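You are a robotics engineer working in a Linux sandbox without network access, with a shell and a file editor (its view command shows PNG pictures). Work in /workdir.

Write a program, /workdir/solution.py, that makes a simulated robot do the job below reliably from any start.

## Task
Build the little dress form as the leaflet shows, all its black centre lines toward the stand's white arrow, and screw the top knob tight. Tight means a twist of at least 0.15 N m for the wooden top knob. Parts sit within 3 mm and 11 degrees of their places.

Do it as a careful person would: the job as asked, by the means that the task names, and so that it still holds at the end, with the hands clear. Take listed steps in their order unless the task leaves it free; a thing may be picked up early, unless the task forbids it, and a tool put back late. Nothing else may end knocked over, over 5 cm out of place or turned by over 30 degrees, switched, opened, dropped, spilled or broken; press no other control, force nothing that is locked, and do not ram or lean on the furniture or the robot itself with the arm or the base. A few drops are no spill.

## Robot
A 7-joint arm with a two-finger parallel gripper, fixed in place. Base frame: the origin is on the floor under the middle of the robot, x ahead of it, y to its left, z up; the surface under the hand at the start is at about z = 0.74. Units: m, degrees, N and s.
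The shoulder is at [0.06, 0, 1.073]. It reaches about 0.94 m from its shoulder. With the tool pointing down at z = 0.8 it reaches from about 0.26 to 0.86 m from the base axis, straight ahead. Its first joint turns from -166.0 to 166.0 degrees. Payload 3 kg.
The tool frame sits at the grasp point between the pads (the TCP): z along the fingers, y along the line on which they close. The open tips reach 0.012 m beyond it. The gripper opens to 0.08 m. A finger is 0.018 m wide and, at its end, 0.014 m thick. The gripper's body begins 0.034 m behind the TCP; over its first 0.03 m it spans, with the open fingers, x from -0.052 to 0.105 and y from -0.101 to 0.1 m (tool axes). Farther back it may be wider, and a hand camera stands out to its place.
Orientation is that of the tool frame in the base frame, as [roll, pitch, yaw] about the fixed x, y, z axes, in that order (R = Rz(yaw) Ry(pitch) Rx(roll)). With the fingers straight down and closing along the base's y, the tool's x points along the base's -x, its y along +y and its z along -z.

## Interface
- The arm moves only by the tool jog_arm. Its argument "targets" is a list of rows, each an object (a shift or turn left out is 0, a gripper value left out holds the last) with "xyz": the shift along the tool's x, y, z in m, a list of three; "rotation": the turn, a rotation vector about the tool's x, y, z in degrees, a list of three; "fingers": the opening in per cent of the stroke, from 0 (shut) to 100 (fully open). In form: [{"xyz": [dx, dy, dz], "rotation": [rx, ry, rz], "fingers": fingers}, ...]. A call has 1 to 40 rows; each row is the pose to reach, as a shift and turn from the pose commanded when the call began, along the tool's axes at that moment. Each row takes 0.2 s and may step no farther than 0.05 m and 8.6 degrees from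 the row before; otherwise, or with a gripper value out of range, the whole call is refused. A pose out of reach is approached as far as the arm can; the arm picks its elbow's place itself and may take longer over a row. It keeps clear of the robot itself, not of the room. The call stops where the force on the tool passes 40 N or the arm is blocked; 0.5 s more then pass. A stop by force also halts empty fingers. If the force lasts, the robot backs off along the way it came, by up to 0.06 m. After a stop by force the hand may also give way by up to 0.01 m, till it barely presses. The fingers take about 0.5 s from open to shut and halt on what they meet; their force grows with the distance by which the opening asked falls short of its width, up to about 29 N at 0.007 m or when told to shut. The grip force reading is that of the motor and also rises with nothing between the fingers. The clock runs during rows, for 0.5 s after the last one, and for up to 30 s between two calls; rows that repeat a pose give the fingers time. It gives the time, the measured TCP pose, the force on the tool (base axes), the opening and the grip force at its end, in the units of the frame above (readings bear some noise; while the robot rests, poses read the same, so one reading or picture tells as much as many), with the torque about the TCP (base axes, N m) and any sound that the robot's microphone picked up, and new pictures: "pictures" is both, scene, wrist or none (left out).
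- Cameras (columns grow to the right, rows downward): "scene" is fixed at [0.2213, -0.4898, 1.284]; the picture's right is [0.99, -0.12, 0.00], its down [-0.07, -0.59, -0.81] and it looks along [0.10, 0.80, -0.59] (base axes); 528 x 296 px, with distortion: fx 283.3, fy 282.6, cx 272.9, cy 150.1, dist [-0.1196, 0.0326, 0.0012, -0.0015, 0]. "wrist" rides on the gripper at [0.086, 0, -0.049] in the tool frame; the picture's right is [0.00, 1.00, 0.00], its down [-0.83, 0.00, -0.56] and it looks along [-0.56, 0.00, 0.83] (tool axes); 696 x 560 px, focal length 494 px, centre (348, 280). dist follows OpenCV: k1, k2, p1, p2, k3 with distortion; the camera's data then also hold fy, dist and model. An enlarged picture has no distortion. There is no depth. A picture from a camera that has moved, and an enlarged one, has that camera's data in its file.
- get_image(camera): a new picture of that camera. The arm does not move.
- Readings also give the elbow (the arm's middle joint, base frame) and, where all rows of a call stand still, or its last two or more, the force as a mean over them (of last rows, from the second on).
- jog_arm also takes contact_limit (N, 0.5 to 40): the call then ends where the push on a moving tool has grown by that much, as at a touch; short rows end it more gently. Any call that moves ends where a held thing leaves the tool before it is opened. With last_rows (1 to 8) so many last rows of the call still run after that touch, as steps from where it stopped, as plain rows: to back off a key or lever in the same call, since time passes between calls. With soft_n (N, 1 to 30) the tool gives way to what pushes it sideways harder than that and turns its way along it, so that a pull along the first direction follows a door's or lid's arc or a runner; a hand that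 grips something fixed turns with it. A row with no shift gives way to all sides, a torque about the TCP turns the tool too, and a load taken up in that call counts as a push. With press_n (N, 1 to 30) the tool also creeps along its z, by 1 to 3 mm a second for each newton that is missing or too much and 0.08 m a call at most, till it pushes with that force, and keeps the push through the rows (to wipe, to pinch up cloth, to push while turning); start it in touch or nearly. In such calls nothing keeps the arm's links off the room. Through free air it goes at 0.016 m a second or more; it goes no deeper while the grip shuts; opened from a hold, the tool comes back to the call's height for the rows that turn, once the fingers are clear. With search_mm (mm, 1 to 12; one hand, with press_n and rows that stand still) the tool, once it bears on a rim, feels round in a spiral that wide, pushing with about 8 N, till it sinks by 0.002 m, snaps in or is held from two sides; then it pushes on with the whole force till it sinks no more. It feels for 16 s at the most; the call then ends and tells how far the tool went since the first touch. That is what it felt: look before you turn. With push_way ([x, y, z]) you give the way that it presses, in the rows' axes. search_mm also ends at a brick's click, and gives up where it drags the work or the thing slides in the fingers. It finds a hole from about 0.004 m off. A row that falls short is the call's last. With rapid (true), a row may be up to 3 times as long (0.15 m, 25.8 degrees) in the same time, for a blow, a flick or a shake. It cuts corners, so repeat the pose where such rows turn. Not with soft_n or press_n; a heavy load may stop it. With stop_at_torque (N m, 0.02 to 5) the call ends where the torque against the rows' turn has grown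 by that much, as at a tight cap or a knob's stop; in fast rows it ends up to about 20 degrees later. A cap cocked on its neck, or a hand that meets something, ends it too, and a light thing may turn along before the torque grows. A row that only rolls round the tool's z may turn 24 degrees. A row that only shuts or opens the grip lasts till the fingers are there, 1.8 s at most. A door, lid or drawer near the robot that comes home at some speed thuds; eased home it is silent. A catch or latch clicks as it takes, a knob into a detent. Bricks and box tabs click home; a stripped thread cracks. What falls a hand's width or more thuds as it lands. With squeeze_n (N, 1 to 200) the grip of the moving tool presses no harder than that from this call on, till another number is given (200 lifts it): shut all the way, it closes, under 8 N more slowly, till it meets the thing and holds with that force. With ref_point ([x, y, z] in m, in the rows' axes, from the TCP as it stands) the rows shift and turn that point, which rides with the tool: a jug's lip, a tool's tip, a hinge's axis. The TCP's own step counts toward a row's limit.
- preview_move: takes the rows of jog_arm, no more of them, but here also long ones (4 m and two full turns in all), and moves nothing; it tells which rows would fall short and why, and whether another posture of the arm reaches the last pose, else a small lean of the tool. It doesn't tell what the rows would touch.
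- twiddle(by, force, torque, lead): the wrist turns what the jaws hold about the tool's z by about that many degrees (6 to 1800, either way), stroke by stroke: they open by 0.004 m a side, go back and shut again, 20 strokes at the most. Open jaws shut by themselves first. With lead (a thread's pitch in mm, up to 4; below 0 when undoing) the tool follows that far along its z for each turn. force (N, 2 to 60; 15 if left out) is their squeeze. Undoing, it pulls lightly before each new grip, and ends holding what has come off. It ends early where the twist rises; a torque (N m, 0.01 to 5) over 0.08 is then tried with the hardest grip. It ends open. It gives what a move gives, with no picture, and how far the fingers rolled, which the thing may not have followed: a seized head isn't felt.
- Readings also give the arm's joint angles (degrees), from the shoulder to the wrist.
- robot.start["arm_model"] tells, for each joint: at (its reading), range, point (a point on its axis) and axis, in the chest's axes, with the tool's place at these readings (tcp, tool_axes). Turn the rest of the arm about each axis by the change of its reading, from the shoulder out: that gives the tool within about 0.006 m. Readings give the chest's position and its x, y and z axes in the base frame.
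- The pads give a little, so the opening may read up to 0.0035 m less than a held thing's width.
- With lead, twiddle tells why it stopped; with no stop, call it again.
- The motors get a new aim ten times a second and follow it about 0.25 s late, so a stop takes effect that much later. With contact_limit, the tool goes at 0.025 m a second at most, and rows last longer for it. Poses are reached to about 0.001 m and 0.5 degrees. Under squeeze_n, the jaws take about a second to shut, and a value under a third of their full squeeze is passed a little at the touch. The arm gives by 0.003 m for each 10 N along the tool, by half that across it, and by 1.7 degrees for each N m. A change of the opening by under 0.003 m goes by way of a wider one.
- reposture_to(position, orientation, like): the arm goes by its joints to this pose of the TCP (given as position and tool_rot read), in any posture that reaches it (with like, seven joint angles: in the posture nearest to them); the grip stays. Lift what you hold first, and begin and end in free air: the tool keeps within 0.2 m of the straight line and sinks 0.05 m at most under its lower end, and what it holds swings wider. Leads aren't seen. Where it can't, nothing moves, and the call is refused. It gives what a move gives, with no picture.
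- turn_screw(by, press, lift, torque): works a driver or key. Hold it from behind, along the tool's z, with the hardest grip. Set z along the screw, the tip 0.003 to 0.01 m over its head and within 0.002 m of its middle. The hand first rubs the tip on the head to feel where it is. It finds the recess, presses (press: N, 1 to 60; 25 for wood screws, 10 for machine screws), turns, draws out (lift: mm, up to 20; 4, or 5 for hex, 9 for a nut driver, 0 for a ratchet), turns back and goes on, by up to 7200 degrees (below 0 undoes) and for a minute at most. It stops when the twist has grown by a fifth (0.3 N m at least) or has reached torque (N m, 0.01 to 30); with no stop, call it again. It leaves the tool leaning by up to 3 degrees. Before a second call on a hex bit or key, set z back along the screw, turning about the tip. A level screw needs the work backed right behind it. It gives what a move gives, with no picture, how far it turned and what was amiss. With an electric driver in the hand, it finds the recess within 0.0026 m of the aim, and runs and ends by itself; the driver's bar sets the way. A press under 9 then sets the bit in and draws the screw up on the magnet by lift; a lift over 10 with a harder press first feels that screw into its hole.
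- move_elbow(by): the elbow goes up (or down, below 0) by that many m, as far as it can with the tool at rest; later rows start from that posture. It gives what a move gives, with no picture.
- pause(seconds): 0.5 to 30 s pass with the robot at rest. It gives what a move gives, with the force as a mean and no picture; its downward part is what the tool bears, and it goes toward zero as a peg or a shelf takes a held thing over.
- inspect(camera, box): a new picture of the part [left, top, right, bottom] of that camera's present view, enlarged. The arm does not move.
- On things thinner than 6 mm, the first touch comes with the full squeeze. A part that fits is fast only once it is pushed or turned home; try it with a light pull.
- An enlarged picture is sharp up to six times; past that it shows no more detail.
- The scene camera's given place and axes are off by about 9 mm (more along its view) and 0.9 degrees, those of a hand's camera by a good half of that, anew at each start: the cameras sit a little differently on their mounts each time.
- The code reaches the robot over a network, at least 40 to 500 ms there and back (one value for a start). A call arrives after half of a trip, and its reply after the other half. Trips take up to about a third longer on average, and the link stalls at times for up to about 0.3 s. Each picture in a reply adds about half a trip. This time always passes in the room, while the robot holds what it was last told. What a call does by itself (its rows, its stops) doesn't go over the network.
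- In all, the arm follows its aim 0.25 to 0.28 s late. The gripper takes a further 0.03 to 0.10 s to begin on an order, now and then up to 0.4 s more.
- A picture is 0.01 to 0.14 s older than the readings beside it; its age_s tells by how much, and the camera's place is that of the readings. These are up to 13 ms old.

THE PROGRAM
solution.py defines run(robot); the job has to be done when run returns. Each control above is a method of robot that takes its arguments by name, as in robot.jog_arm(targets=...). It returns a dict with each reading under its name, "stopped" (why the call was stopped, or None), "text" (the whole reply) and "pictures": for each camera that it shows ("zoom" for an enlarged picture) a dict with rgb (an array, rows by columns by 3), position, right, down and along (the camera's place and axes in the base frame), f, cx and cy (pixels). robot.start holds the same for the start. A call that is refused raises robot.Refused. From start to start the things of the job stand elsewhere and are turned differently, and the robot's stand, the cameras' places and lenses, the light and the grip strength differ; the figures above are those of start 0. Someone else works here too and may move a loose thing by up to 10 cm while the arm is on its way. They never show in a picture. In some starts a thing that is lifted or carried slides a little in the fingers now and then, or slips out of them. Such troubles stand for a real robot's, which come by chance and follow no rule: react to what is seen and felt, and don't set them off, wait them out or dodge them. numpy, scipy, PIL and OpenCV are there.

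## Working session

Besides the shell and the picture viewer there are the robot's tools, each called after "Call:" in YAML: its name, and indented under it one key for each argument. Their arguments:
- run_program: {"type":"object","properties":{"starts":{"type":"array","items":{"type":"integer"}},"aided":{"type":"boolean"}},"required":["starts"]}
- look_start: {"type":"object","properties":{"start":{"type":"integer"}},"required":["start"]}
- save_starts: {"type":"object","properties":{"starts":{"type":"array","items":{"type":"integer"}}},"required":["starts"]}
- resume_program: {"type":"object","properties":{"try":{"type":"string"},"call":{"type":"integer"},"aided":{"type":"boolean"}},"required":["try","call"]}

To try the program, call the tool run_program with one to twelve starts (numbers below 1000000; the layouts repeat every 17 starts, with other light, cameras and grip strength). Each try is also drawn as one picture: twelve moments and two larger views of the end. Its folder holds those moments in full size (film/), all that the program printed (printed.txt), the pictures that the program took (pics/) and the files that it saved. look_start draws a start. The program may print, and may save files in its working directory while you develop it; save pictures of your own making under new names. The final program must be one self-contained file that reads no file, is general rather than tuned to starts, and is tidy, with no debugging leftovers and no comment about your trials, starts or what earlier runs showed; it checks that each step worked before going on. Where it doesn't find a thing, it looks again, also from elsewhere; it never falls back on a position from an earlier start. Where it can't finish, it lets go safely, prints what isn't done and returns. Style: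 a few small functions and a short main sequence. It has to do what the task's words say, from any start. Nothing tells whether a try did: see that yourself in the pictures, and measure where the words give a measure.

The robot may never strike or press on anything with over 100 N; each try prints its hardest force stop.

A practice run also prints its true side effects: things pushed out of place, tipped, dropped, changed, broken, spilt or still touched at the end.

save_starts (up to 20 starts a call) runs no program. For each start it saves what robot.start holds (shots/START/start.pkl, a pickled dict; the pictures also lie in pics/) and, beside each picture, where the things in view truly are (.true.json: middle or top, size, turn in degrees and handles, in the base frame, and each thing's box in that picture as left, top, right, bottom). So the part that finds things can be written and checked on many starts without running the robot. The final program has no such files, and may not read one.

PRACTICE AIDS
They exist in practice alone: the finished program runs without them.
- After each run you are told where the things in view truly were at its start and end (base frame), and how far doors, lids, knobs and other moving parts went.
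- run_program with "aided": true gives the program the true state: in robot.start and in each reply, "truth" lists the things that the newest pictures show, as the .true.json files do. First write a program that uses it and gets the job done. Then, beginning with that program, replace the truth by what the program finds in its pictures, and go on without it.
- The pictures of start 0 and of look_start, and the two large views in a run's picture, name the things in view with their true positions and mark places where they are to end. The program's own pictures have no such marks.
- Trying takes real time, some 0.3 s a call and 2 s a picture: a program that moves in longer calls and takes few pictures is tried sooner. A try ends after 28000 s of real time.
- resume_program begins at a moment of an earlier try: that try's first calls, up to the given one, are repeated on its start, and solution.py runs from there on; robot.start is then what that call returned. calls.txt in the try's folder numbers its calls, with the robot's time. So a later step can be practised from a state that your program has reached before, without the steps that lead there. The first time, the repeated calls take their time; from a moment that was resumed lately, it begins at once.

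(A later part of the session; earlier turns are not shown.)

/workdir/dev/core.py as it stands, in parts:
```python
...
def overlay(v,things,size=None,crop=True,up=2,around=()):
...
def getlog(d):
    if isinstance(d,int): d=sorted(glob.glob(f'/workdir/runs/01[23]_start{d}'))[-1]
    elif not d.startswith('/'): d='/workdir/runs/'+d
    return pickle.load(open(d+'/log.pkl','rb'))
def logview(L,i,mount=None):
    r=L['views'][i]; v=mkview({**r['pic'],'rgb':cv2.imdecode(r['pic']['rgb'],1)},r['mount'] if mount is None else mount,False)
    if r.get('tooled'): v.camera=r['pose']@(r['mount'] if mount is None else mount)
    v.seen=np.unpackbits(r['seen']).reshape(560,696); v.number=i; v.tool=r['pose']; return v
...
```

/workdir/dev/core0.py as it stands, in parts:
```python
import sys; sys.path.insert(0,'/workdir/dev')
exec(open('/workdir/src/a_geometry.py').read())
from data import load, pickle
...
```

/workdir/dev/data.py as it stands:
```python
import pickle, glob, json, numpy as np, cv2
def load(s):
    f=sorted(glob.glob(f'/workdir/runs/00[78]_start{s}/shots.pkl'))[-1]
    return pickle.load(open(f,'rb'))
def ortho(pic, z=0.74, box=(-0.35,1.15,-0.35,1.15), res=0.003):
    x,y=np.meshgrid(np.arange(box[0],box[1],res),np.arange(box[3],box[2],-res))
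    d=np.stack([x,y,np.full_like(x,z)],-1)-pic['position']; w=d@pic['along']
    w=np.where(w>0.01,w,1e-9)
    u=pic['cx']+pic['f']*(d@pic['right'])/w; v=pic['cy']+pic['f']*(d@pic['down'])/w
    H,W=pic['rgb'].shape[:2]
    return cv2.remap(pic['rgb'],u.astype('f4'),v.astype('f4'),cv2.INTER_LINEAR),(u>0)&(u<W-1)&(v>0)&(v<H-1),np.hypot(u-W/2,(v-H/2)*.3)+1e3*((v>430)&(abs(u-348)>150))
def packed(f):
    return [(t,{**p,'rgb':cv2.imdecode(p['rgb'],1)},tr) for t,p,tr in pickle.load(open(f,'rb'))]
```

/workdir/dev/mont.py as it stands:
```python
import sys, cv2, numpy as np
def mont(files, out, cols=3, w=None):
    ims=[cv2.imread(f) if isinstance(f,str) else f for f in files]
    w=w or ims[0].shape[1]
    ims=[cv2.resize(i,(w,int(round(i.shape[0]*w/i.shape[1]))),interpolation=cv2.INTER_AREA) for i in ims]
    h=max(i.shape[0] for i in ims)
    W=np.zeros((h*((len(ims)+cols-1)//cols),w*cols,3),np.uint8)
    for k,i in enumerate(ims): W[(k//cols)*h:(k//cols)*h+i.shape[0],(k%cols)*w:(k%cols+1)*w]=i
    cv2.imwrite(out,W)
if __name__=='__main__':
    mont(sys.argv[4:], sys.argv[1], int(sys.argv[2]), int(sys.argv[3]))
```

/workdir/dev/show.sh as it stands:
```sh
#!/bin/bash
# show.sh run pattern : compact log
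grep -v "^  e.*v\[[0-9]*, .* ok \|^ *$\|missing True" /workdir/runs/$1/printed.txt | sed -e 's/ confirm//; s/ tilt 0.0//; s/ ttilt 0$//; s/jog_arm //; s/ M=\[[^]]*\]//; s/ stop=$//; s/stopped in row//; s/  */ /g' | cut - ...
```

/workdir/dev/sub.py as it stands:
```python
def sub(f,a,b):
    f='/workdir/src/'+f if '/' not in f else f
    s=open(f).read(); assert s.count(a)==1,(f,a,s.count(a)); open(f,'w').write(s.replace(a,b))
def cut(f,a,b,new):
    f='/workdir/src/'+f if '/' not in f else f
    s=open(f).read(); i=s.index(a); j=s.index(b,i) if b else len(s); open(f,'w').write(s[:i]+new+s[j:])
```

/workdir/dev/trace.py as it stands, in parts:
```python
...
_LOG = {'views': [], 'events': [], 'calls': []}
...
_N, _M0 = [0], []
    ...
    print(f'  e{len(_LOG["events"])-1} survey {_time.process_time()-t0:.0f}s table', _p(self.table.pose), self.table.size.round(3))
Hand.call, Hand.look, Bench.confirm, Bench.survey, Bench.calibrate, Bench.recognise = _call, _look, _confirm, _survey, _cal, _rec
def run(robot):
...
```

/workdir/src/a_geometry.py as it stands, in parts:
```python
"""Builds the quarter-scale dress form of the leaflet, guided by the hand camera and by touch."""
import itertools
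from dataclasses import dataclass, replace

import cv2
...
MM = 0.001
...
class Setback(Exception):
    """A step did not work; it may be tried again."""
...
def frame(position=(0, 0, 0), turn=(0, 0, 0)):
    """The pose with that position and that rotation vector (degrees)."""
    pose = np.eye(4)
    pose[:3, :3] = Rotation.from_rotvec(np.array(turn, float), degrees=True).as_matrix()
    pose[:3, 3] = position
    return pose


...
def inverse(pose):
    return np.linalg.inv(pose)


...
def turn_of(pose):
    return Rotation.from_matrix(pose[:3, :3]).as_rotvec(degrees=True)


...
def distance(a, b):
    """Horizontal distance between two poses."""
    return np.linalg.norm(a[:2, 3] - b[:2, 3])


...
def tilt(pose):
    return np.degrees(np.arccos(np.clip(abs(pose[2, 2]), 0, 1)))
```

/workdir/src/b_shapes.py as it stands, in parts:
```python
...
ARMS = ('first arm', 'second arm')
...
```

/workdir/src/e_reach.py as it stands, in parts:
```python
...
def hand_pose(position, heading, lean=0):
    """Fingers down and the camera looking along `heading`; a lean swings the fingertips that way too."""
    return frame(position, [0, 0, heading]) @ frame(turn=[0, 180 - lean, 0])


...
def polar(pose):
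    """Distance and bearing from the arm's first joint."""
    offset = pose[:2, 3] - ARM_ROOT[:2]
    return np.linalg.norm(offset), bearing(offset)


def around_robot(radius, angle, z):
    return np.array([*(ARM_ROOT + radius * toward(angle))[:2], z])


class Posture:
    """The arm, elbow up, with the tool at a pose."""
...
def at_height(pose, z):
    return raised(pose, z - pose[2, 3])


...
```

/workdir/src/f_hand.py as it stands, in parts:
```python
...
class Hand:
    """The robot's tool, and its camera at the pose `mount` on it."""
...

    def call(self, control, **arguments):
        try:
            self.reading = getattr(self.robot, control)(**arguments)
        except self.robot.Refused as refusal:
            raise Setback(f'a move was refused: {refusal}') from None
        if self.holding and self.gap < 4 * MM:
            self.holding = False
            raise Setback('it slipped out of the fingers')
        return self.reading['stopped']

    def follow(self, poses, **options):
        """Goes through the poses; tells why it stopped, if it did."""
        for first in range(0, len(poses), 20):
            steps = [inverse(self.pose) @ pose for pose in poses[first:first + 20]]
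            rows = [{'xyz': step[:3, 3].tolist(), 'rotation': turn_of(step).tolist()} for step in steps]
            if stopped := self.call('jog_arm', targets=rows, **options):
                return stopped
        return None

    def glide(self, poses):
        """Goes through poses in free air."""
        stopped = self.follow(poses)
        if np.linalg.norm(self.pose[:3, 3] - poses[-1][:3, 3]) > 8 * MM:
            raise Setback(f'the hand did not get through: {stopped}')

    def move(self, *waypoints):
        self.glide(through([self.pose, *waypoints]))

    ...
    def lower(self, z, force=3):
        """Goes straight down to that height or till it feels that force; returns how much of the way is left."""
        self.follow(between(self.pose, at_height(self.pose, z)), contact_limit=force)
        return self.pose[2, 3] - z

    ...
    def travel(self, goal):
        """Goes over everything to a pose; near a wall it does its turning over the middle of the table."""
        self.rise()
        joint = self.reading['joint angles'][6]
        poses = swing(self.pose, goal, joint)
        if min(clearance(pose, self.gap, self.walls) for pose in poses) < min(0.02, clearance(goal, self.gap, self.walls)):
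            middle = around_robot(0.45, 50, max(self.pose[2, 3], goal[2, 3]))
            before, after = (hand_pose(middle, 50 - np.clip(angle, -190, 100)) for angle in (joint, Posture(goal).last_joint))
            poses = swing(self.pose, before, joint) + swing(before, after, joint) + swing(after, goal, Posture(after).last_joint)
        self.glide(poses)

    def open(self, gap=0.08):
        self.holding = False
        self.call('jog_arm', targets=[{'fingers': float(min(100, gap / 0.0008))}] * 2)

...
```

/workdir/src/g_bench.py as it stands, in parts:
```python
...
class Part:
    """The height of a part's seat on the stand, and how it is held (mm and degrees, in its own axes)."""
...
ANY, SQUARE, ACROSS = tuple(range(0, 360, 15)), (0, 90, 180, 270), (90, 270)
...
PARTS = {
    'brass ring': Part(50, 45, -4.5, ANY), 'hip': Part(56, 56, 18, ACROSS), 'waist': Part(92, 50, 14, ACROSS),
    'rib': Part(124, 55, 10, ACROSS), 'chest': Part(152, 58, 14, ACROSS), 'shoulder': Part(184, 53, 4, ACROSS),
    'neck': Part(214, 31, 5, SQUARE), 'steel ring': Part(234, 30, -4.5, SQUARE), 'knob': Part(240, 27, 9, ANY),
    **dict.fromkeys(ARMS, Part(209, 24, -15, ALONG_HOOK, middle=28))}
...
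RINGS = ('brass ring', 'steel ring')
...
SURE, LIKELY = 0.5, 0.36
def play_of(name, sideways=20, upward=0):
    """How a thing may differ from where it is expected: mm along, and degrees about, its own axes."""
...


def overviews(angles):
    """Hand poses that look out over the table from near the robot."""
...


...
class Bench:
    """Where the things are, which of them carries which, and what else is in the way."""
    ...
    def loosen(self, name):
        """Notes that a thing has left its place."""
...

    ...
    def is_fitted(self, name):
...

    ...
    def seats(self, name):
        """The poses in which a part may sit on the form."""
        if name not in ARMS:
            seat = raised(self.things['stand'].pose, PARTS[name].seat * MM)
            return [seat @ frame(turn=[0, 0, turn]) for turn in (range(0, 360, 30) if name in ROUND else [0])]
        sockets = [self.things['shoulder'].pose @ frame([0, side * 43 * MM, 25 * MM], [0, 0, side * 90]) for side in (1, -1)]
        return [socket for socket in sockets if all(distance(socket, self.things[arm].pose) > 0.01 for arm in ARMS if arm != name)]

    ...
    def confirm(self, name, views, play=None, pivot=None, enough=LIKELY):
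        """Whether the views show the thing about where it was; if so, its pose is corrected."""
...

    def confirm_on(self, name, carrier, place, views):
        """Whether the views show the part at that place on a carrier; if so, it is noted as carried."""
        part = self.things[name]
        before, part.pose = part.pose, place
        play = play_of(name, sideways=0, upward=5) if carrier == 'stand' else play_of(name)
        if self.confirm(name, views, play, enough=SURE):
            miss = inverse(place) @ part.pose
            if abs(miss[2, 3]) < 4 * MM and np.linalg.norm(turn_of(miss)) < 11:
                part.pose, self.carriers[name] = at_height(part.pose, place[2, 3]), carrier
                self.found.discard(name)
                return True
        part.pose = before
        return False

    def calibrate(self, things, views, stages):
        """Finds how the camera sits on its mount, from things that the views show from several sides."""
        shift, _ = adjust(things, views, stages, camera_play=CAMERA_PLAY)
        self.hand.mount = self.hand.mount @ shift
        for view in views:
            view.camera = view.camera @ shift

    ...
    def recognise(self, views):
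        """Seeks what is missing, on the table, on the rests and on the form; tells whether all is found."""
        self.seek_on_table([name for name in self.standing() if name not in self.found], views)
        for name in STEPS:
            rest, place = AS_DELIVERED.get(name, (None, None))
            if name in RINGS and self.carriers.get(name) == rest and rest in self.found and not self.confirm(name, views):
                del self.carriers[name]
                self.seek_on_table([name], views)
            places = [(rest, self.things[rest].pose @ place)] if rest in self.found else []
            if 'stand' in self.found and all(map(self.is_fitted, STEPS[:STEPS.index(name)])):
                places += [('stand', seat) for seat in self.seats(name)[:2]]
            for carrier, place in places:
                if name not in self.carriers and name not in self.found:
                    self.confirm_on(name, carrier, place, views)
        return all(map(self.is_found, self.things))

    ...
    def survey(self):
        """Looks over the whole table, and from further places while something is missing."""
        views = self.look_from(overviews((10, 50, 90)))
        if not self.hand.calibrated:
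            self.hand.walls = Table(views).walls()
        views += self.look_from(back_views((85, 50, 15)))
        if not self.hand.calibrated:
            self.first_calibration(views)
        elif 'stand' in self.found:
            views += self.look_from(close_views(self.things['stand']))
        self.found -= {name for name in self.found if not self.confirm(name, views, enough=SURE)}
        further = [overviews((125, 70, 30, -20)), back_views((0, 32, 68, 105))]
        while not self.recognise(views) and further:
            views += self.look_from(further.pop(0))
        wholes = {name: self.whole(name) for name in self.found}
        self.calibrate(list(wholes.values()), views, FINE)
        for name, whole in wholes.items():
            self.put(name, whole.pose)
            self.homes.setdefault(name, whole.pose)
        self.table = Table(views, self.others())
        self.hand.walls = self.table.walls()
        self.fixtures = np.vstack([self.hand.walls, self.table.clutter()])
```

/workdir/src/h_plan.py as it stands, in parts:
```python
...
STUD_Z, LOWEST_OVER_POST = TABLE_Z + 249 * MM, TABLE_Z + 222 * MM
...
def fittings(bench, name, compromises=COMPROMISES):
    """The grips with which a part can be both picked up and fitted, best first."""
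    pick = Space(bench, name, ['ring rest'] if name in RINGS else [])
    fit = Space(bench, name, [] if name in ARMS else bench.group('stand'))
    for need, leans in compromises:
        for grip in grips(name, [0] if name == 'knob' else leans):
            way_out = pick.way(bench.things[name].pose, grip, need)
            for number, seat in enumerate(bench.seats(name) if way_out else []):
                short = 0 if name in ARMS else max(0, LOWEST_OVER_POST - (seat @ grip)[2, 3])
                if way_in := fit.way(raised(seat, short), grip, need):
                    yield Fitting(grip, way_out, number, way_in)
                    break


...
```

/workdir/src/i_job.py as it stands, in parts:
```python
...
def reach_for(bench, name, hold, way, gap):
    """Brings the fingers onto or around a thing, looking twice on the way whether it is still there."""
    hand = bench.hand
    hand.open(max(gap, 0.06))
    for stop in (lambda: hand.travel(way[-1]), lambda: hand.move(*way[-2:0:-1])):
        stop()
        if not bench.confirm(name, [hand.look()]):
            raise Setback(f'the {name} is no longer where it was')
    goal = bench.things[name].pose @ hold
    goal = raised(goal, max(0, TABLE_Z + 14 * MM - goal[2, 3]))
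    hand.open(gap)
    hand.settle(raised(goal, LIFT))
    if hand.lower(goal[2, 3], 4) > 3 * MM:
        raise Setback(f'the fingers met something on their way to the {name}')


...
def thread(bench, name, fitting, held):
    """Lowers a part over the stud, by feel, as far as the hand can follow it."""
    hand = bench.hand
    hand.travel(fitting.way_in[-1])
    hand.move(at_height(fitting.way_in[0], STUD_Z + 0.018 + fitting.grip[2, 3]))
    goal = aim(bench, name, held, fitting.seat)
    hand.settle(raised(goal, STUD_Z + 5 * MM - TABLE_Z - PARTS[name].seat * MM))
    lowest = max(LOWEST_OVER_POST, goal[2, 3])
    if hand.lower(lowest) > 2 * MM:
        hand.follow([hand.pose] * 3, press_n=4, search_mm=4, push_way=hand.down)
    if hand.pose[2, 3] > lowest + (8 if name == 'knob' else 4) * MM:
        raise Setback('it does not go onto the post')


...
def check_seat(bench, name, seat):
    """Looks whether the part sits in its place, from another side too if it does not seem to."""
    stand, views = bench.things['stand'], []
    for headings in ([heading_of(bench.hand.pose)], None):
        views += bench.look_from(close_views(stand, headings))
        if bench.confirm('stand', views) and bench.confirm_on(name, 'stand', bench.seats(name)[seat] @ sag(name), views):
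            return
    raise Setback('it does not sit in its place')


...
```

```bash
cd /workdir && head -14 runs/019_start55/printed.txt | cut -c1-200
```

```text
go  t=9.2 az=40 off=-89 [86.0, -24.0, -41.9, 134.2, -17.6, 65.3, -165.6] [0.4051, 0.2898, 1.0898] None
  E t=10.6 az=40 off=-67 [76.8, -21.3, -33.8, 134.4, -13.2, 64.1, -168.9] [0.4052, 0.2898, 1.0896] None
       ['out of reach, approached as far as the arm can: row 1']
go  t=19.2 az=60 off=79 [37.6, -37.2, 19.8, 148.7, 12.9, 67.2, 78.8] [0.2397, 0.3107, 1.0909] None
  E t=20.6 az=60 off=39 [47.8, -35.6, 10.7, 149.0, 6.9, 66.1, 83.8] [0.2404, 0.3107, 1.0908] None
       ['out of reach, approached as far as the arm can: row 1']
go  t=30.0 az=80 off=-29 [102.5, -15.3, -21.1, 131.4, -5.9, 63.1, -165.3] [0.1409, 0.4624, 1.0908] None
  E t=31.3 az=80 off=-29 [102.4, -15.4, -21.1, 131.4, -5.9, 63.1, -165.1] [0.141, 0.4623, 1.0907] None
       ['out of reach, approached as far as the arm can: row 1']
go  t=42.4 az=20 off=89 [57.3, 38.1, -53.8, 76.3, 30.3, 80.1, 64.4] [0.7169, 0.2398, 1.091] None
  E t=44.4 az=20 off=25 [32.9, 28.2, -17.0, 77.5, 8.1, 75.3, 75.4] [0.717, 0.2396, 1.0907] None
       ['out of reach, approached as far as the arm can: row 1']
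go  t=55.9 az=100 off=49 [77.9, -24.6, 20.3, 139.9, 9.1, 63.3, -177.6] [-0.0129, 0.4151, 1.0887] None
  E t=57.1 az=100 off=52 [77.8, -24.5, 20.3, 139.8, 9.2, 63.4, -177.5] [-0.0127, 0.4152, 1.0887] None
```

```bash
cd /workdir && cat > dev/t.py <<'E'
exec(open('dev/core.py').read())
np.set_printoptions(suppress=True,linewidth=200)
L=getlog('018_start55'); am=L['start']['arm_model']; print(am if not isinstance(am,dict) else list(am))
import json; print(json.dumps(am)[:900])
E
python3 dev/t.py
```

```text
['at', 'range', 'point', 'axis', 'slides', 'tcp', 'tool_axes']
{"at": [69.67, -34.26, 18.52, 146.56, 11.23, 66.71, 80.68], "range": [[-164.0, 164.0], [-99.0, 99.0], [-164.0, 164.0], [6.0, 174.0], [-164.0, 164.0], [-33.0, 179.0], [-209.0, 119.0]], "point": [[0.06, 0.0, 0.0], [0.06, 0.0, 0.0], [-0.0018, -0.1668, 0.2612], [-0.0039, -0.0971, 0.3052], [0.0427, 0.2851, 0.2277], [0.0427, 0.2851, 0.2277], [0.057, 0.3719, 0.1207]], "axis": [[0.0, 0.0, 1.0], [-0.9377, 0.3474, 0.0], [-0.1956, -0.5279, 0.8264], [-0.9803, 0.0833, -0.1788], [0.1491, 0.9063, -0.3955], [-0.9867, 0.1624, 0.0001], [-0.0001, -0.0001, -1.0]], "slides": [false, false, false, false, false, false, false], "tcp": [0.057, 0.3719, 0.0207], "tool_axes": [[-1.0, 0.0005, 0.0001], [0.0005, 1.0, -0.0001], [-0.0001, -0.0001, -1.0]]}
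```

```bash
cd /workdir && cat >> dev/core.py <<'E'
def fk(am,q):
    T=np.eye(4)
    for a,p,ax,v in zip(am['at'],am['point'],am['axis'],q): T=T@frame(p)@frame(turn=np.array(ax)*(v-a))@frame(-np.array(p))
    E=np.eye(4); E[:3,:3]=np.array(am['tool_axes']).T; E[:3,3]=am['tcp']; return frame([0,0,1.073])@T@E
E
cat > dev/t.py <<'E'
exec(open('dev/core.py').read())
from scipy.optimize import least_squares
np.set_printoptions(suppress=True,linewidth=200)
L=getlog('018_start55'); am=L['start']['arm_model']
def ik(G,q0):
    def f(x): T=inverse(G)@fk(am,np.r_[x[:2],0,x[2:]]); return np.r_[T[:3,3]*1e3,turn_of(T)*5]
    x=least_squares(f,np.r_[polar(G)[1],q0[1],q0[3],0,q0[5:]]).x; return np.r_[x[:2],0,x[2:]]
for q in ([86.0,-24.0,-41.9,134.2,-17.6,65.3,-165.6],[57.3,38.1,-53.8,76.3,30.3,80.1,64.4],[8.8,-49.2,43.0,147.2,32.4,75.5,61.1],[96.6,-14.6,-15.6,131.3,-4.4,62.6,-166.4]):
    G=fk(am,q); q1=ik(G,q); print(q1.round(),((fk(am,(q+q1)/2)[:3,3]-G[:3,3])*1e3).round(1))
for a,b in (((.35,10,1.075),(.77,10,1.075)),((.4,10,1.075),(.7,100,1.075)),((.3,10,1.075),(.66,40,1.2))):
    A,B=(ik(hand_pose(around_robot(*x),x[1]),[0,0,0,100,0,60,0]) for x in (a,b)); print([(round(polar(T)[0],2),T[2,3].round(3),round(tilt(T),1)) for T in [fk(am,A+(B-A)*s) for s in (.25,.5,.75)]])
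E
python3 dev/t.py
```

```text
[  40.  -18.    0.  135.   -0.   63. -180.] [-1.1 -2.1 14.2]
[20. 27.  0. 78. -0. 75. 80.] [  0.1 -10.4 -34.3]
[ 60. -35.   0. 149.   0.  66.  90.] [-5.9 -6.7 24.8]
[  80.  -14.    0.  131.   -0.   62. -170.] [ 0.  -0.1  1.2]
[(np.float64(0.48), np.float64(1.138), np.float64(0.0)), (np.float64(0.6), np.float64(1.157), np.float64(0.0)), (np.float64(0.7), np.float64(1.133), np.float64(0.0))]
[(np.float64(0.48), np.float64(1.101), np.float64(0.0)), (np.float64(0.56), np.float64(1.109), np.float64(0.0)), (np.float64(0.64), np.float64(1.1), np.float64(0.0))]
[(np.float64(0.39), np.float64(1.146), np.float64(0.0)), (np.float64(0.49), np.float64(1.191), np.float64(0.0)), (np.float64(0.58), np.float64(1.209), np.float64(0.0))]
```

```bash
cd /workdir && python3 - <<'E'
exec(open('dev/sub.py').read())
f='f_hand.py'
sub(f,"""        self.glide(poses)

    def open""","""        for stretch in np.array_split(poses, len(poses) // 16 + 1):
            self.glide(stretch)
            self.straighten()

    def straighten(self):
        \"\"\"Brings the elbow back over the line from shoulder to hand, if it has wandered aside.\"\"\"
        _, shoulder, twist, elbow, _, wrist, _ = self.reading['joint angles']
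        if abs(twist) > 18:
            like = [float(polar(self.pose)[1]), shoulder, 0, elbow, 0, wrist, float(Posture(self.pose).last_joint)]
            with suppress(self.robot.Refused):
                self.note(self.robot.reposture_to(position=self.reading['position'], orientation=self.reading['tool_rot'], like=like))

    def open""")
cut(f,"    def call(self","    def follow",'''    def note(self, reading):
        self.reading = reading
        if self.holding and self.gap < 4 * MM:
            self.holding = False
            raise Setback('it slipped out of the fingers')
        return reading['stopped']

    def call(self, control, **arguments):
        try:
            return self.note(getattr(self.robot, control)(**arguments))
        except self.robot.Refused as refusal:
            raise Setback(f'a move was refused: {refusal}') from None

''')
sub('a_geometry.py',"import itertools\n","import itertools\nfrom contextlib import suppress\n")
f='g_bench.py'
sub(f,"Part(50, 45, -4.5, ANY)","Part(50, 45, -3, ANY)"); sub(f,"Part(234, 30, -4.5, SQUARE)","Part(234, 30, -3, SQUARE)")
sub(f,"overviews((125, 70, 30, -20))","overviews((108, 70, 30, -15))")
cut(f,"    def confirm_on","    def calibrate",'''    def confirm_on(self, name, carrier, place, views):
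        """Whether the views show the part at that place on a carrier; if so, it is noted as carried."""
        part = self.things[name]
        part.pose, self.carriers[name] = place, carrier
        if self.confirm(carrier, views):
            place = part.pose
            if self.confirm(name, views, play_of(name, 0.15, 5) if carrier == 'stand' else None, enough=SURE):
                miss = inverse(place) @ part.pose
                if abs(miss[2, 3]) < 4 * MM and np.linalg.norm(turn_of(miss)) < 11:
                    part.pose = at_height(part.pose, place[2, 3])
                    self.found.add(carrier)
                    return True
        self.loosen(name)
        return False

''')
sub(f,"if 'stand' in self.found and all(map","if 'stand' in self.homes and all(map")
sub(f,"elif 'stand' in self.found:","elif 'stand' in self.homes:")
sub(f,"all(distance(socket, self.things[arm].pose) > 0.01 for arm in ARMS if arm != name)]","all(distance(socket, self.things[arm].pose) > 0.01 for arm in ARMS if self.is_fitted(arm))]")
f='h_plan.py'
sub(f,"""            for number, seat in enumerate(bench.seats(name) if way_out else []):
""","""            for number, seat in sorted(enumerate(bench.seats(name) if way_out else []),
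                                       key=lambda option: abs(Posture(option[1] @ grip).last_joint + 120)):
""")
f='i_job.py'
sub(f,"""    if hand.lower(goal[2, 3], 4) > 3 * MM:
        raise Setback(f'the fingers met something on their way to the {name}')
""","""    if hand.lower(goal[2, 3] + 2 * MM, 4) > 3 * MM:
        raise Setback(f'the fingers met something on their way to the {name}')
    hand.move(goal)
""")
sub(f,"lowest = max(LOWEST_OVER_POST, goal[2, 3])","lowest = max(LOWEST_OVER_POST, goal[2, 3] + 3.5 * MM * (name in RINGS))")
sub(f,"if bench.confirm('stand', views) and bench.confirm_on","if bench.confirm_on")
t='/workdir/dev/trace.py'
sub(t,"Hand.call, Hand.look, Bench.confirm, Bench.survey, Bench.calibrate, Bench.recognise = _call","""_str0 = Hand.straighten
def _str(self):
    r = self.reading
    try: _str0(self)
    finally:
        if self.reading is not r: _N[0] += 1; _LOG['calls'].append(('reposture_to', {}, {k: v for k, v in self.reading.items() if k not in ('pictures', 'truth')}))
        elif abs(r['joint angles'][2]) > 18: _N[0] += 1; _LOG['calls'].append(('refused', {}, _LOG['calls'][-1][2])); print('    reposture refused', r['joint angles'])
Hand.straighten = _str
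Hand.call, Hand.look, Bench.confirm, Bench.survey, Bench.calibrate, Bench.recognise = _call""")
E
dev/build.sh dev; rm -rf runs/016*/pics runs/018*/pics
```

```text
1361 solution.py
```

Call:
run_program:
  starts: [51,55]
  aided: true

```text
start 51: the program ran to its end; ended at 621 s after 280 calls; force stops 0; side effects: none; picture: runs/020_start51/film.png
truly, at the start (base frame, m): form stand middle [0.352, 0.226, 0.864], turned 20.0 degrees; brass seat ring middle [0.578, 0.187, 0.751], turned 129.0 degrees; hip section middle [0.341, 0.42, 0.758], turned -126.0 degrees; waist section middle [0.496, 0.074, 0.756], turned 51.0 degrees; rib section middle [0.197, 0.374, 0.754], turned -42.0 degrees; chest section middle [0.674, -0.053, 0.756], turned -64.0 degrees; shoulder section middle [0.495, 0.336, 0.755], turned 92.0 degrees; neck section middle [0.437, 0.451, 0.75], turned -36.0 degrees; steel neck ring middle [0.623, 0.133, 0.751], turned 129.0 degrees; padded arm middle [0.732, 0.202, 0.835], turned -48.0 degrees; padded arm middle [0.691, 0.248, 0.835], turned 132.0 degrees; wooden top knob middle [0.205, 0.529, 0.755], turned 86.0 degrees; ring rest middle [0.599, 0.162, 0.744], turned -51.0 degrees; arm rest middle [0.711, 0.225, 0.82], turned -48.0 degrees
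truly, at the end (base frame, m): form stand middle [0.352, 0.226, 0.864], turned 20.0 degrees; hip section middle [0.352, 0.226, 0.814], turned 20.0 degrees; waist section middle [0.352, 0.226, 0.848], turned 20.0 degrees; rib section middle [0.275, 0.455, 0.754], turned -45.0 degrees; chest section middle [0.674, -0.053, 0.756], turned -64.0 degrees; shoulder section middle [0.495, 0.336, 0.755], turned 92.0 degrees; neck section middle [0.437, 0.451, 0.75], turned -36.0 degrees; steel neck ring middle [0.623, 0.133, 0.751], turned 129.0 degrees; padded arm middle [0.732, 0.202, 0.835], turned -48.0 degrees; padded arm middle [0.691, 0.248, 0.835], turned 132.0 degrees; wooden top knob middle [0.205, 0.529, 0.755], turned 86.0 degrees

start 55: the program ran to its end; ended at 1268 s after 477 calls; force stops 0; side effects: none; picture: runs/020_start55/film.png
truly, at the start (base frame, m): form stand middle [0.154, 0.466, 0.864], turned 35.0 degrees; brass seat ring middle [0.354, 0.445, 0.751], turned 158.0 degrees; hip section middle [-0.033, 0.511, 0.758], turned -135.0 degrees; waist section middle [0.554, 0.315, 0.756], turned 180.0 degrees; rib section middle [-0.161, 0.527, 0.754], turned -118.0 degrees; chest section middle [0.6, 0.422, 0.756], turned 66.0 degrees; shoulder section middle [0.299, 0.669, 0.755], turned 48.0 degrees; neck section middle [0.01, 0.402, 0.75], turned 45.0 degrees; steel neck ring middle [0.419, 0.418, 0.751], turned 158.0 degrees; padded arm middle [0.498, 0.57, 0.835], turned -6.0 degrees; padded arm middle [0.436, 0.576, 0.835], turned 174.0 degrees; wooden top knob middle [0.449, 0.328, 0.755], turned 49.0 degrees; dress form leaflet middle [-0.023, 0.719, 0.873], turned 1.0 degrees
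truly, at the end (base frame, m): form stand middle [0.154, 0.466, 0.864], turned 35.0 degrees; hip section middle [0.154, 0.466, 0.814], turned 36.0 degrees; waist section middle [0.154, 0.466, 0.848], turned 34.0 degrees; rib section middle [0.154, 0.465, 0.878], turned 33.0 degrees; chest section middle [0.154, 0.465, 0.908], turned 35.0 degrees; shoulder section middle [0.154, 0.465, 0.939], turned 34.0 degrees; neck section middle [0.154, 0.465, 0.963], turned 33.0 degrees; steel neck ring middle [0.153, 0.465, 0.976], turned 2.0 degrees; padded arm middle [0.498, 0.57, 0.835], turned -6.0 degrees; padded arm middle [0.25, 0.486, 0.753], turned -25.0 degrees; wooden top knob middle [0.154, 0.466, 0.995], turned 177.0 degrees; dress form leaflet middle [-0.023, 0.719, 0.873], turned 1.0 degrees
```

```bash
cd /workdir; for s in 51 55; do dev/show.sh 020_start$s | grep "^[a-zA-Z]\|NO\|refused"; echo; done; dev/show.sh 020_start51 | sed -n '/knob v\[[0-9]*\] /,$p' | head -60
```

```text
 e5 #41 brass ring v[11] NO 0.24 (352.0,225.9,1006.5) yaw 140.5 tilt 0.3 step [-0. 0. -2.6] [-0. -0. -0.] | err [-0. -0.1] dz 0.5 dyaw -89.5
rib: it slipped out of the fingers
 e33 #151 rib v[32, 33, 34] NO 0.19 (351.9,225.6,851.0) yaw -67.8 step [ 0. 0. -13.] [0. 0. 1.6] | err [ 76.9 -229.4] dz 111.0 dyaw 67.2 ttilt 180
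 e36 #162 rib v[36, 37, 38] NO 0.20 (351.9,225.8,850.4) yaw -67.8 step [ -0. 0. -13.6] [0. 0. 1.7] | err [ 76.9 -229.2] dz 110.4 dyaw 67.2 ttilt 180
 e39 #174 rib v[40, 41, 42] NO 0.21 (351.7,225.6,850.9) yaw -68.2 step [ 0.1 0.2 -13.1] [0. 0. 0.9] | err [ 76.7 -229.4] dz 110.9 dyaw 66.8 ttilt 180
rib: it, or the stand, is not to be seen
 e50 #204 rib v[49, 50, 51] NO 0.19 (352.0,225.7,850.7) yaw -67.3 step [ 0.1 -0.1 -13.3] [0. 0. 2.3] | err [ 77. -229.3] dz 110.7 dyaw 67.7 ttilt 180
 e53 #215 rib v[53, 54, 55] NO 0.21 (351.9,225.7,850.4) yaw -68.4 step [ 0.1 -0. -13.6] [0. 0. 1.2] | err [ 76.9 -229.3] dz 110.4 dyaw 66.6 ttilt 180
 e56 #227 rib v[57, 58, 59] NO 0.22 (351.9,225.7,850.6) yaw -68.9 step [ 0.1 0.1 -13.4] [0. 0. 0.5] | err [ 76.9 -229.3] dz 110.6 dyaw 66.1 ttilt 180
rib: it, or the stand, is not to be seen
 e67 #257 rib v[66, 67, 68] NO 0.19 (352.0,225.8,851.1) yaw -68.6 step [ 0.1 -0.1 -12.9] [0. 0. 1.] | err [ 77. -229.2] dz 111.1 dyaw 66.4 ttilt 180
 e70 #268 rib v[70, 71, 72] NO 0.21 (351.9,225.8,850.9) yaw -69.2 step [ 0.1 -0. -13.1] [0. 0. 0.4] | err [ 76.9 -229.2] dz 110.9 dyaw 65.8 ttilt 180
 e73 #280 rib v[74, 75, 76] NO 0.22 (351.9,225.7,850.9) yaw -69.4 step [ 0.1 0.1 -13.1] [0. 0. 0.1] | err [ 76.9 -229.3] dz 110.9 dyaw 65.6 ttilt 180
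rib: it, or the stand, is not to be seen
Not done: rib, chest, shoulder, neck, steel ring, knob, first arm, second arm.

 e30 #156 chest v[29] NO 0.05 (608.8,428.0,740.0) yaw -19.2 step [5.7 9. 0. ] [0. 0. 4.3] | err [61.8 -2. ] dz -0.0 dyaw -2.2
chest: the chest is no longer where it was
 e35 #181 chest v[35, 36, 37] NO 0.04 (606.9,428.0,740.0) yaw -38.1 step [3.9 8.2 0. ] [ 0. 0. -14.6] | err [59.9 -2. ] dz -0.0 dyaw -21.1
shoulder: it slipped out of the fingers
 e69 #311 steel ring v[62] NO 0.36 (155.7,465.9,1007.7) yaw -173.8 tilt 0.2 step [-0. -0. 1.2] [-0. 0. -0.] | err [ 0.7 -0.1] dz 0.7 dyaw -89.8 ttilt 1
 e72 #323 steel ring v[63] NO 0.50 (153.5,465.2,973.4) yaw -174.1 step [ 0.1 -0.1 -0.6] [0. 0. 0.] | err [0.5 0.2] dz -0.6 dyaw -89.1
first arm: it slipped out of the fingers
first arm: the hand did not get through: 1: the held thing left the tool; the commanded pose is now the measured one
 e88 #405 first arm v[78, 79, 80] NO 0.14 (449.2,581.9,899.9) yaw -154.0 tilt 7.8 step [ 2.2 -7. 0. ] [-7.5 1.2 32.4] | err [-58.9 13.5] dz -0.1 dyaw -148.0 ttilt 3
 e90 #405 first arm v[78, 79, 80] NO 0.09 (189.3,489.7,947.4) yaw 45.1 tilt 3.3 step [-0. 0. -1.6] [-0.6 3.2 10.8] | err [-52.5 11.4] dz 181.4 dyaw 70.1 ttilt 88
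 e92 #405 first arm v[78, 79, 80] NO 0.07 (118.3,441.2,945.4) yaw -144.4 tilt 3.3 step [-0. 0. -3.6] [-0.6 3.3 1.3] | err [-141.2 -50.9] dz 179.4 dyaw -119.4 ttilt 88
 e94 #417 first arm v[82, 83, 84] NO 0.13 (447.7,581.7,899.8) yaw -165.8 tilt 5.2 step [ 3.5 -6.7 0. ] [-2.7 1.7 20.4] | err [-59.7 10.9] dz -0.2 dyaw -159.8 ttilt 3
 e96 #417 first arm v[82, 83, 84] NO 0.09 (189.3,489.7,946.7) yaw 44.5 tilt 4.0 step [ 0. 0. -2.3] [-0.2 4. 10.2] | err [-53.4 11.2] dz 180.7 dyaw 69.5 ttilt 88
 e98 #417 first arm v[82, 83, 84] NO 0.10 (118.5,441.1,951.7) yaw -148.5 tilt 3.3 step [-0.1 0.1 2.7] [-2.3 2.5 -2.8] | err [-143.4 -49. ] dz 185.7 dyaw -123.5 ttilt 88
 e100 #428 first arm v[85, 86, 87] NO 0.14 (448.8,582.1,899.9) yaw -162.4 tilt 5.3 step [ 2.6 -7.1 -0. ] [-3.4 1.6 23.9] | err [-58.7 11.2] dz -0.1 dyaw -156.4 ttilt 3
 e102 #428 first arm v[85, 86, 87] NO 0.09 (189.3,489.8,946.7) yaw 43.6 tilt 1.8 step [ 0. 0. -2.3] [0.3 1.8 9.3] | err [-51.6 13.1] dz 180.7 dyaw 68.6 ttilt 88
 e104 #428 first arm v[85, 86, 87] NO 0.09 (118.4,441.3,950.4) yaw -147.7 tilt 3.2 step [-0.1 0.1 1.4] [-1.3 2.9 -2. ] | err [-142.4 -49.7] dz 184.4 dyaw -122.7 ttilt 88
first arm: it, or the stand, is not to be seen
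 e110 #454 first arm v[93, 94, 95] NO 0.15 (452.1,581.0,900.0) yaw -158.0 tilt 5.0 step [-0.7 -6.5 -0. ] [-5.1 -0.4 28.1] | err [-57.6 10.7] dz 0.0 dyaw -152.0 ttilt 3
 e112 #454 first arm v[93, 94, 95] NO 0.09 (189.1,489.7,949.0) yaw 41.8 tilt 3.7 step [-0. 0. 0.] [1.5 3.4 7.3] | err [-53.7 12.6] dz 183.0 dyaw 66.8 ttilt 88
 e114 #454 first arm v[93, 94, 95] NO 0.07 (118.2,441.1,944.5) yaw -142.1 tilt 3.7 step [-0. -0. -4.5] [-0.9 3.6 3.5] | err [-141. -50.9] dz 178.5 dyaw -117.1 ttilt 88
 e116 #466 first arm v[97, 98, 99] NO 0.14 (448.8,580.8,899.9) yaw -158.3 tilt 5.6 step [ 2.7 -5.9 0. ] [-4.7 1.2 27.8] | err [-59.1 10.3] dz -0.1 dyaw -152.3 ttilt 3
 e118 #466 first arm v[97, 98, 99] NO 0.09 (189.1,489.8,949.0) yaw 42.3 tilt 4.1 step [-0. 0. 0.] [1.1 4. 7.7] | err [-54.1 12.1] dz 183.0 dyaw 67.3 ttilt 88
 e120 #466 first arm v[97, 98, 99] NO 0.11 (118.2,441.1,952.9) yaw -149.3 tilt 3.1 step [-0.1 0. 3.9] [-0.9 3. -3.6] | err [-142.4 -49.9] dz 186.9 dyaw -124.3 ttilt 88
 e122 #477 first arm v[100, 101, 102] NO 0.13 (449.3,580.0,899.9) yaw -165.6 tilt 4.8 step [ 2.1 -5.1 -0. ] [-3.1 1.1 20.7] | err [-58.8 9.5] dz -0.1 dyaw -159.6 ttilt 3
 e124 #477 first arm v[100, 101, 102] NO 0.10 (189.2,489.9,949.7) yaw 41.9 tilt 3.8 step [0. 0. 0.7] [1. 3.7 7.3] | err [-53.7 12.2] dz 183.7 dyaw 66.9 ttilt 88
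 e126 #477 first arm v[100, 101, 102] NO 0.10 (118.4,441.1,952.2) yaw -149.1 tilt 3.0 step [-0.1 0.1 3.2] [-0.3 3. -3.6] | err [-141.8 -50.5] dz 186.2 dyaw -124.1 ttilt 88
first arm: it, or the stand, is not to be seen
Not done: first arm, second arm.
```

```bash
cd /workdir
for s in 51 55; do dev/show.sh 020_start$s | grep -B3 "slipped"; echo; done; dev/show.sh 020_start55 | sed -n '/knob v\[[0-9]*\] /,/slipped/p' | head -40; cat > dev/t.py <<'E'
exec(open('dev/core.py').read())
ims=[]
L=getlog('020_start51'); ims+=[overlay(logview(L,i),[],None,False,1) for i in (27,30)]
L=getlog('020_start55'); ims+=[overlay(logview(L,i),[],None,False,1) for i in (78,79)]
mont(ims,'m.png',2)
E
python3 dev/t.py
```

```text
 #119 t=250 {'contact_limit': 4} p=[197.8, 373.7, 764.6] F=[-0.6, -0.2, -0.1] gap=0.0709 j7=-61.7
 #121 t=253 {} p=[196.9, 373.5, 762.8] F=[0.0, -0.2, 0.0] gap=0.0536 j7=-60.8
 #122 t=255 {} p=[198.3, 372.3, 964.2] F=[0.7, 0.7, 0.5] gap=0.0 j7=-72.0 stop= 10: the held thing left the tool
rib: it slipped out of the fingers

 #215 t=499 {'contact_limit': 4} p=[296.5, 669.9, 760.1] F=[0.5, -0.7, 0.0] gap=0.0686 j7=24.3
 #217 t=502 {} p=[299.2, 669.5, 758.2] F=[-0.2, 0.3, 0.0] gap=0.0509 j7=23.9
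 #218 t=504 {} p=[298.3, 671.4, 916.4] F=[-0.6, 1.0, 3.6] gap=0.0 j7=24.8 stop= 8: the held thing left the tool
shoulder: it slipped out of the fingers
--
 e82 #372 first arm v[72] ok 0.64 (451.7,574.1,900.1) yaw 172.6 tilt 0.9 step [-0.2 0.7 0. ] [-0.6 -1. -1.1] | err [ 1.9 -0.1] dz 0.1 dyaw -1.4 ttilt 3
 #376 t=987 {'contact_limit': 4} p=[424.4, 580.6, 900.5] F=[0.0, -0.5, 0.1] gap=0.0397 j7=70.5
 #378 t=989 {} p=[424.3, 577.2, 897.5] F=[-0.1, -0.3, 0.1] gap=0.0227 j7=70.4
first arm: it slipped out of the fingers

 e75 #337 knob v[67] ok 0.75 (449.8,328.3,740.0) yaw -22.6 step [1.2 0.5 0. ] [0. 0. 0.] | err [0.8 0.3] dz 0.0 dyaw 18.4
 e76 #339 knob v[68] ok 0.73 (449.5,328.1,740.0) yaw -22.6 step [-0.2 -0.4 0. ] [0. 0. 0.] | err [0.5 0.1] dz 0.0 dyaw 18.4
 #342 t=766 {'contact_limit': 4} p=[449.0, 327.9, 764.2] F=[-0.7, -0.3, 1.1] gap=0.0431 j7=61.0
 #344 t=769 {} p=[449.0, 328.1, 759.8] F=[1.0, -0.3, 0.0] gap=0.0255 j7=60.8
 e77 #349 knob v[69] ok 0.66 (153.7,464.8,1009.6) yaw -174.0 tilt 0.3 step [-0. 0. 0.8] [ 0. -0. 0.] | err [-0.3 -0.2] dz -0.4 dyaw 15.0
 e78 #349 stand v[69] ok 0.60 (153.7,465.2,740.0) yaw -54.2 step [ 0.2 -0.2 0. ] [ 0. 0. -0.3] | err [-0.3 -0.8] dz 0.0 dyaw 0.8
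 #356 t=791 {'contact_limit': 3} p=[154.8, 465.3, 1007.2] F=[-1.3, -0.5, 0.8] gap=0.0254 j7=-108.6 stop= 1: contact
 #357 t=797 {'press_n': 4, 'search_mm': 4} p=[153.6, 465.8, 1004.3] F=[0.9, 3.0, -0.8] gap=0.0254 j7=-108.3 stop= 3: it sank and bears again, or is held from two sides
 #358 t=859 twiddle {'by': 1800, 'lead': 1.0, 'torque': 0.25} p=[153.3, 466.0, 1001.3] F=[0.3, -0.7, 0.8] gap=0.0397 j7=97.6
 #359 t=919 twiddle {'by': 1800, 'lead': 1.0, 'torque': 0.25} p=[153.4, 465.9, 999.2] F=[0.6, 0.2, -0.3] gap=0.0407 j7=97.4
 #360 t=955 twiddle {'by': 1800, 'lead': 1.0, 'torque': 0.25} p=[153.7, 465.9, 997.9] F=[-0.3, -0.7, -0.5] gap=0.0398 j7=-51.7 stop=the twist at the wrist rose to the torque asked for
 e79 #366 stand v[70] ok 0.63 (153.7,465.4,740.0) yaw -55.5 step [ 0.1 -0. 0. ] [ 0. 0. -1.6] | err [-0.3 -0.6] dz 0.0 dyaw -0.5
 e80 #366 knob v[70] ok 0.66 (153.7,465.6,977.0) yaw -175.5 step [-0. -0.2 -3. ] [ 0. 0. -0.] | err [-0.3 -0.4] dz -2.0 dyaw 97.5
 e81 #370 first arm v[71] ok 0.82 (451.6,574.8,900.0) yaw 173.7 tilt 2.0 step [-0.9 -0.1 0. ] [ 0.7 -1.1 0. ] | err [ 2.8 -0.5] dz 0.0 dyaw -0.3 ttilt 3
 e82 #372 first arm v[72] ok 0.64 (451.7,574.1,900.1) yaw 172.6 tilt 0.9 step [-0.2 0.7 0. ] [-0.6 -1. -1.1] | err [ 1.9 -0.1] dz 0.1 dyaw -1.4 ttilt 3
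 #376 t=987 {'contact_limit': 4} p=[424.4, 580.6, 900.5] F=[0.0, -0.5, 0.1] gap=0.0397 j7=70.5
 #378 t=989 {} p=[424.3, 577.2, 897.5] F=[-0.1, -0.3, 0.1] gap=0.0227 j7=70.4
first arm: it slipped out of the fingers
```

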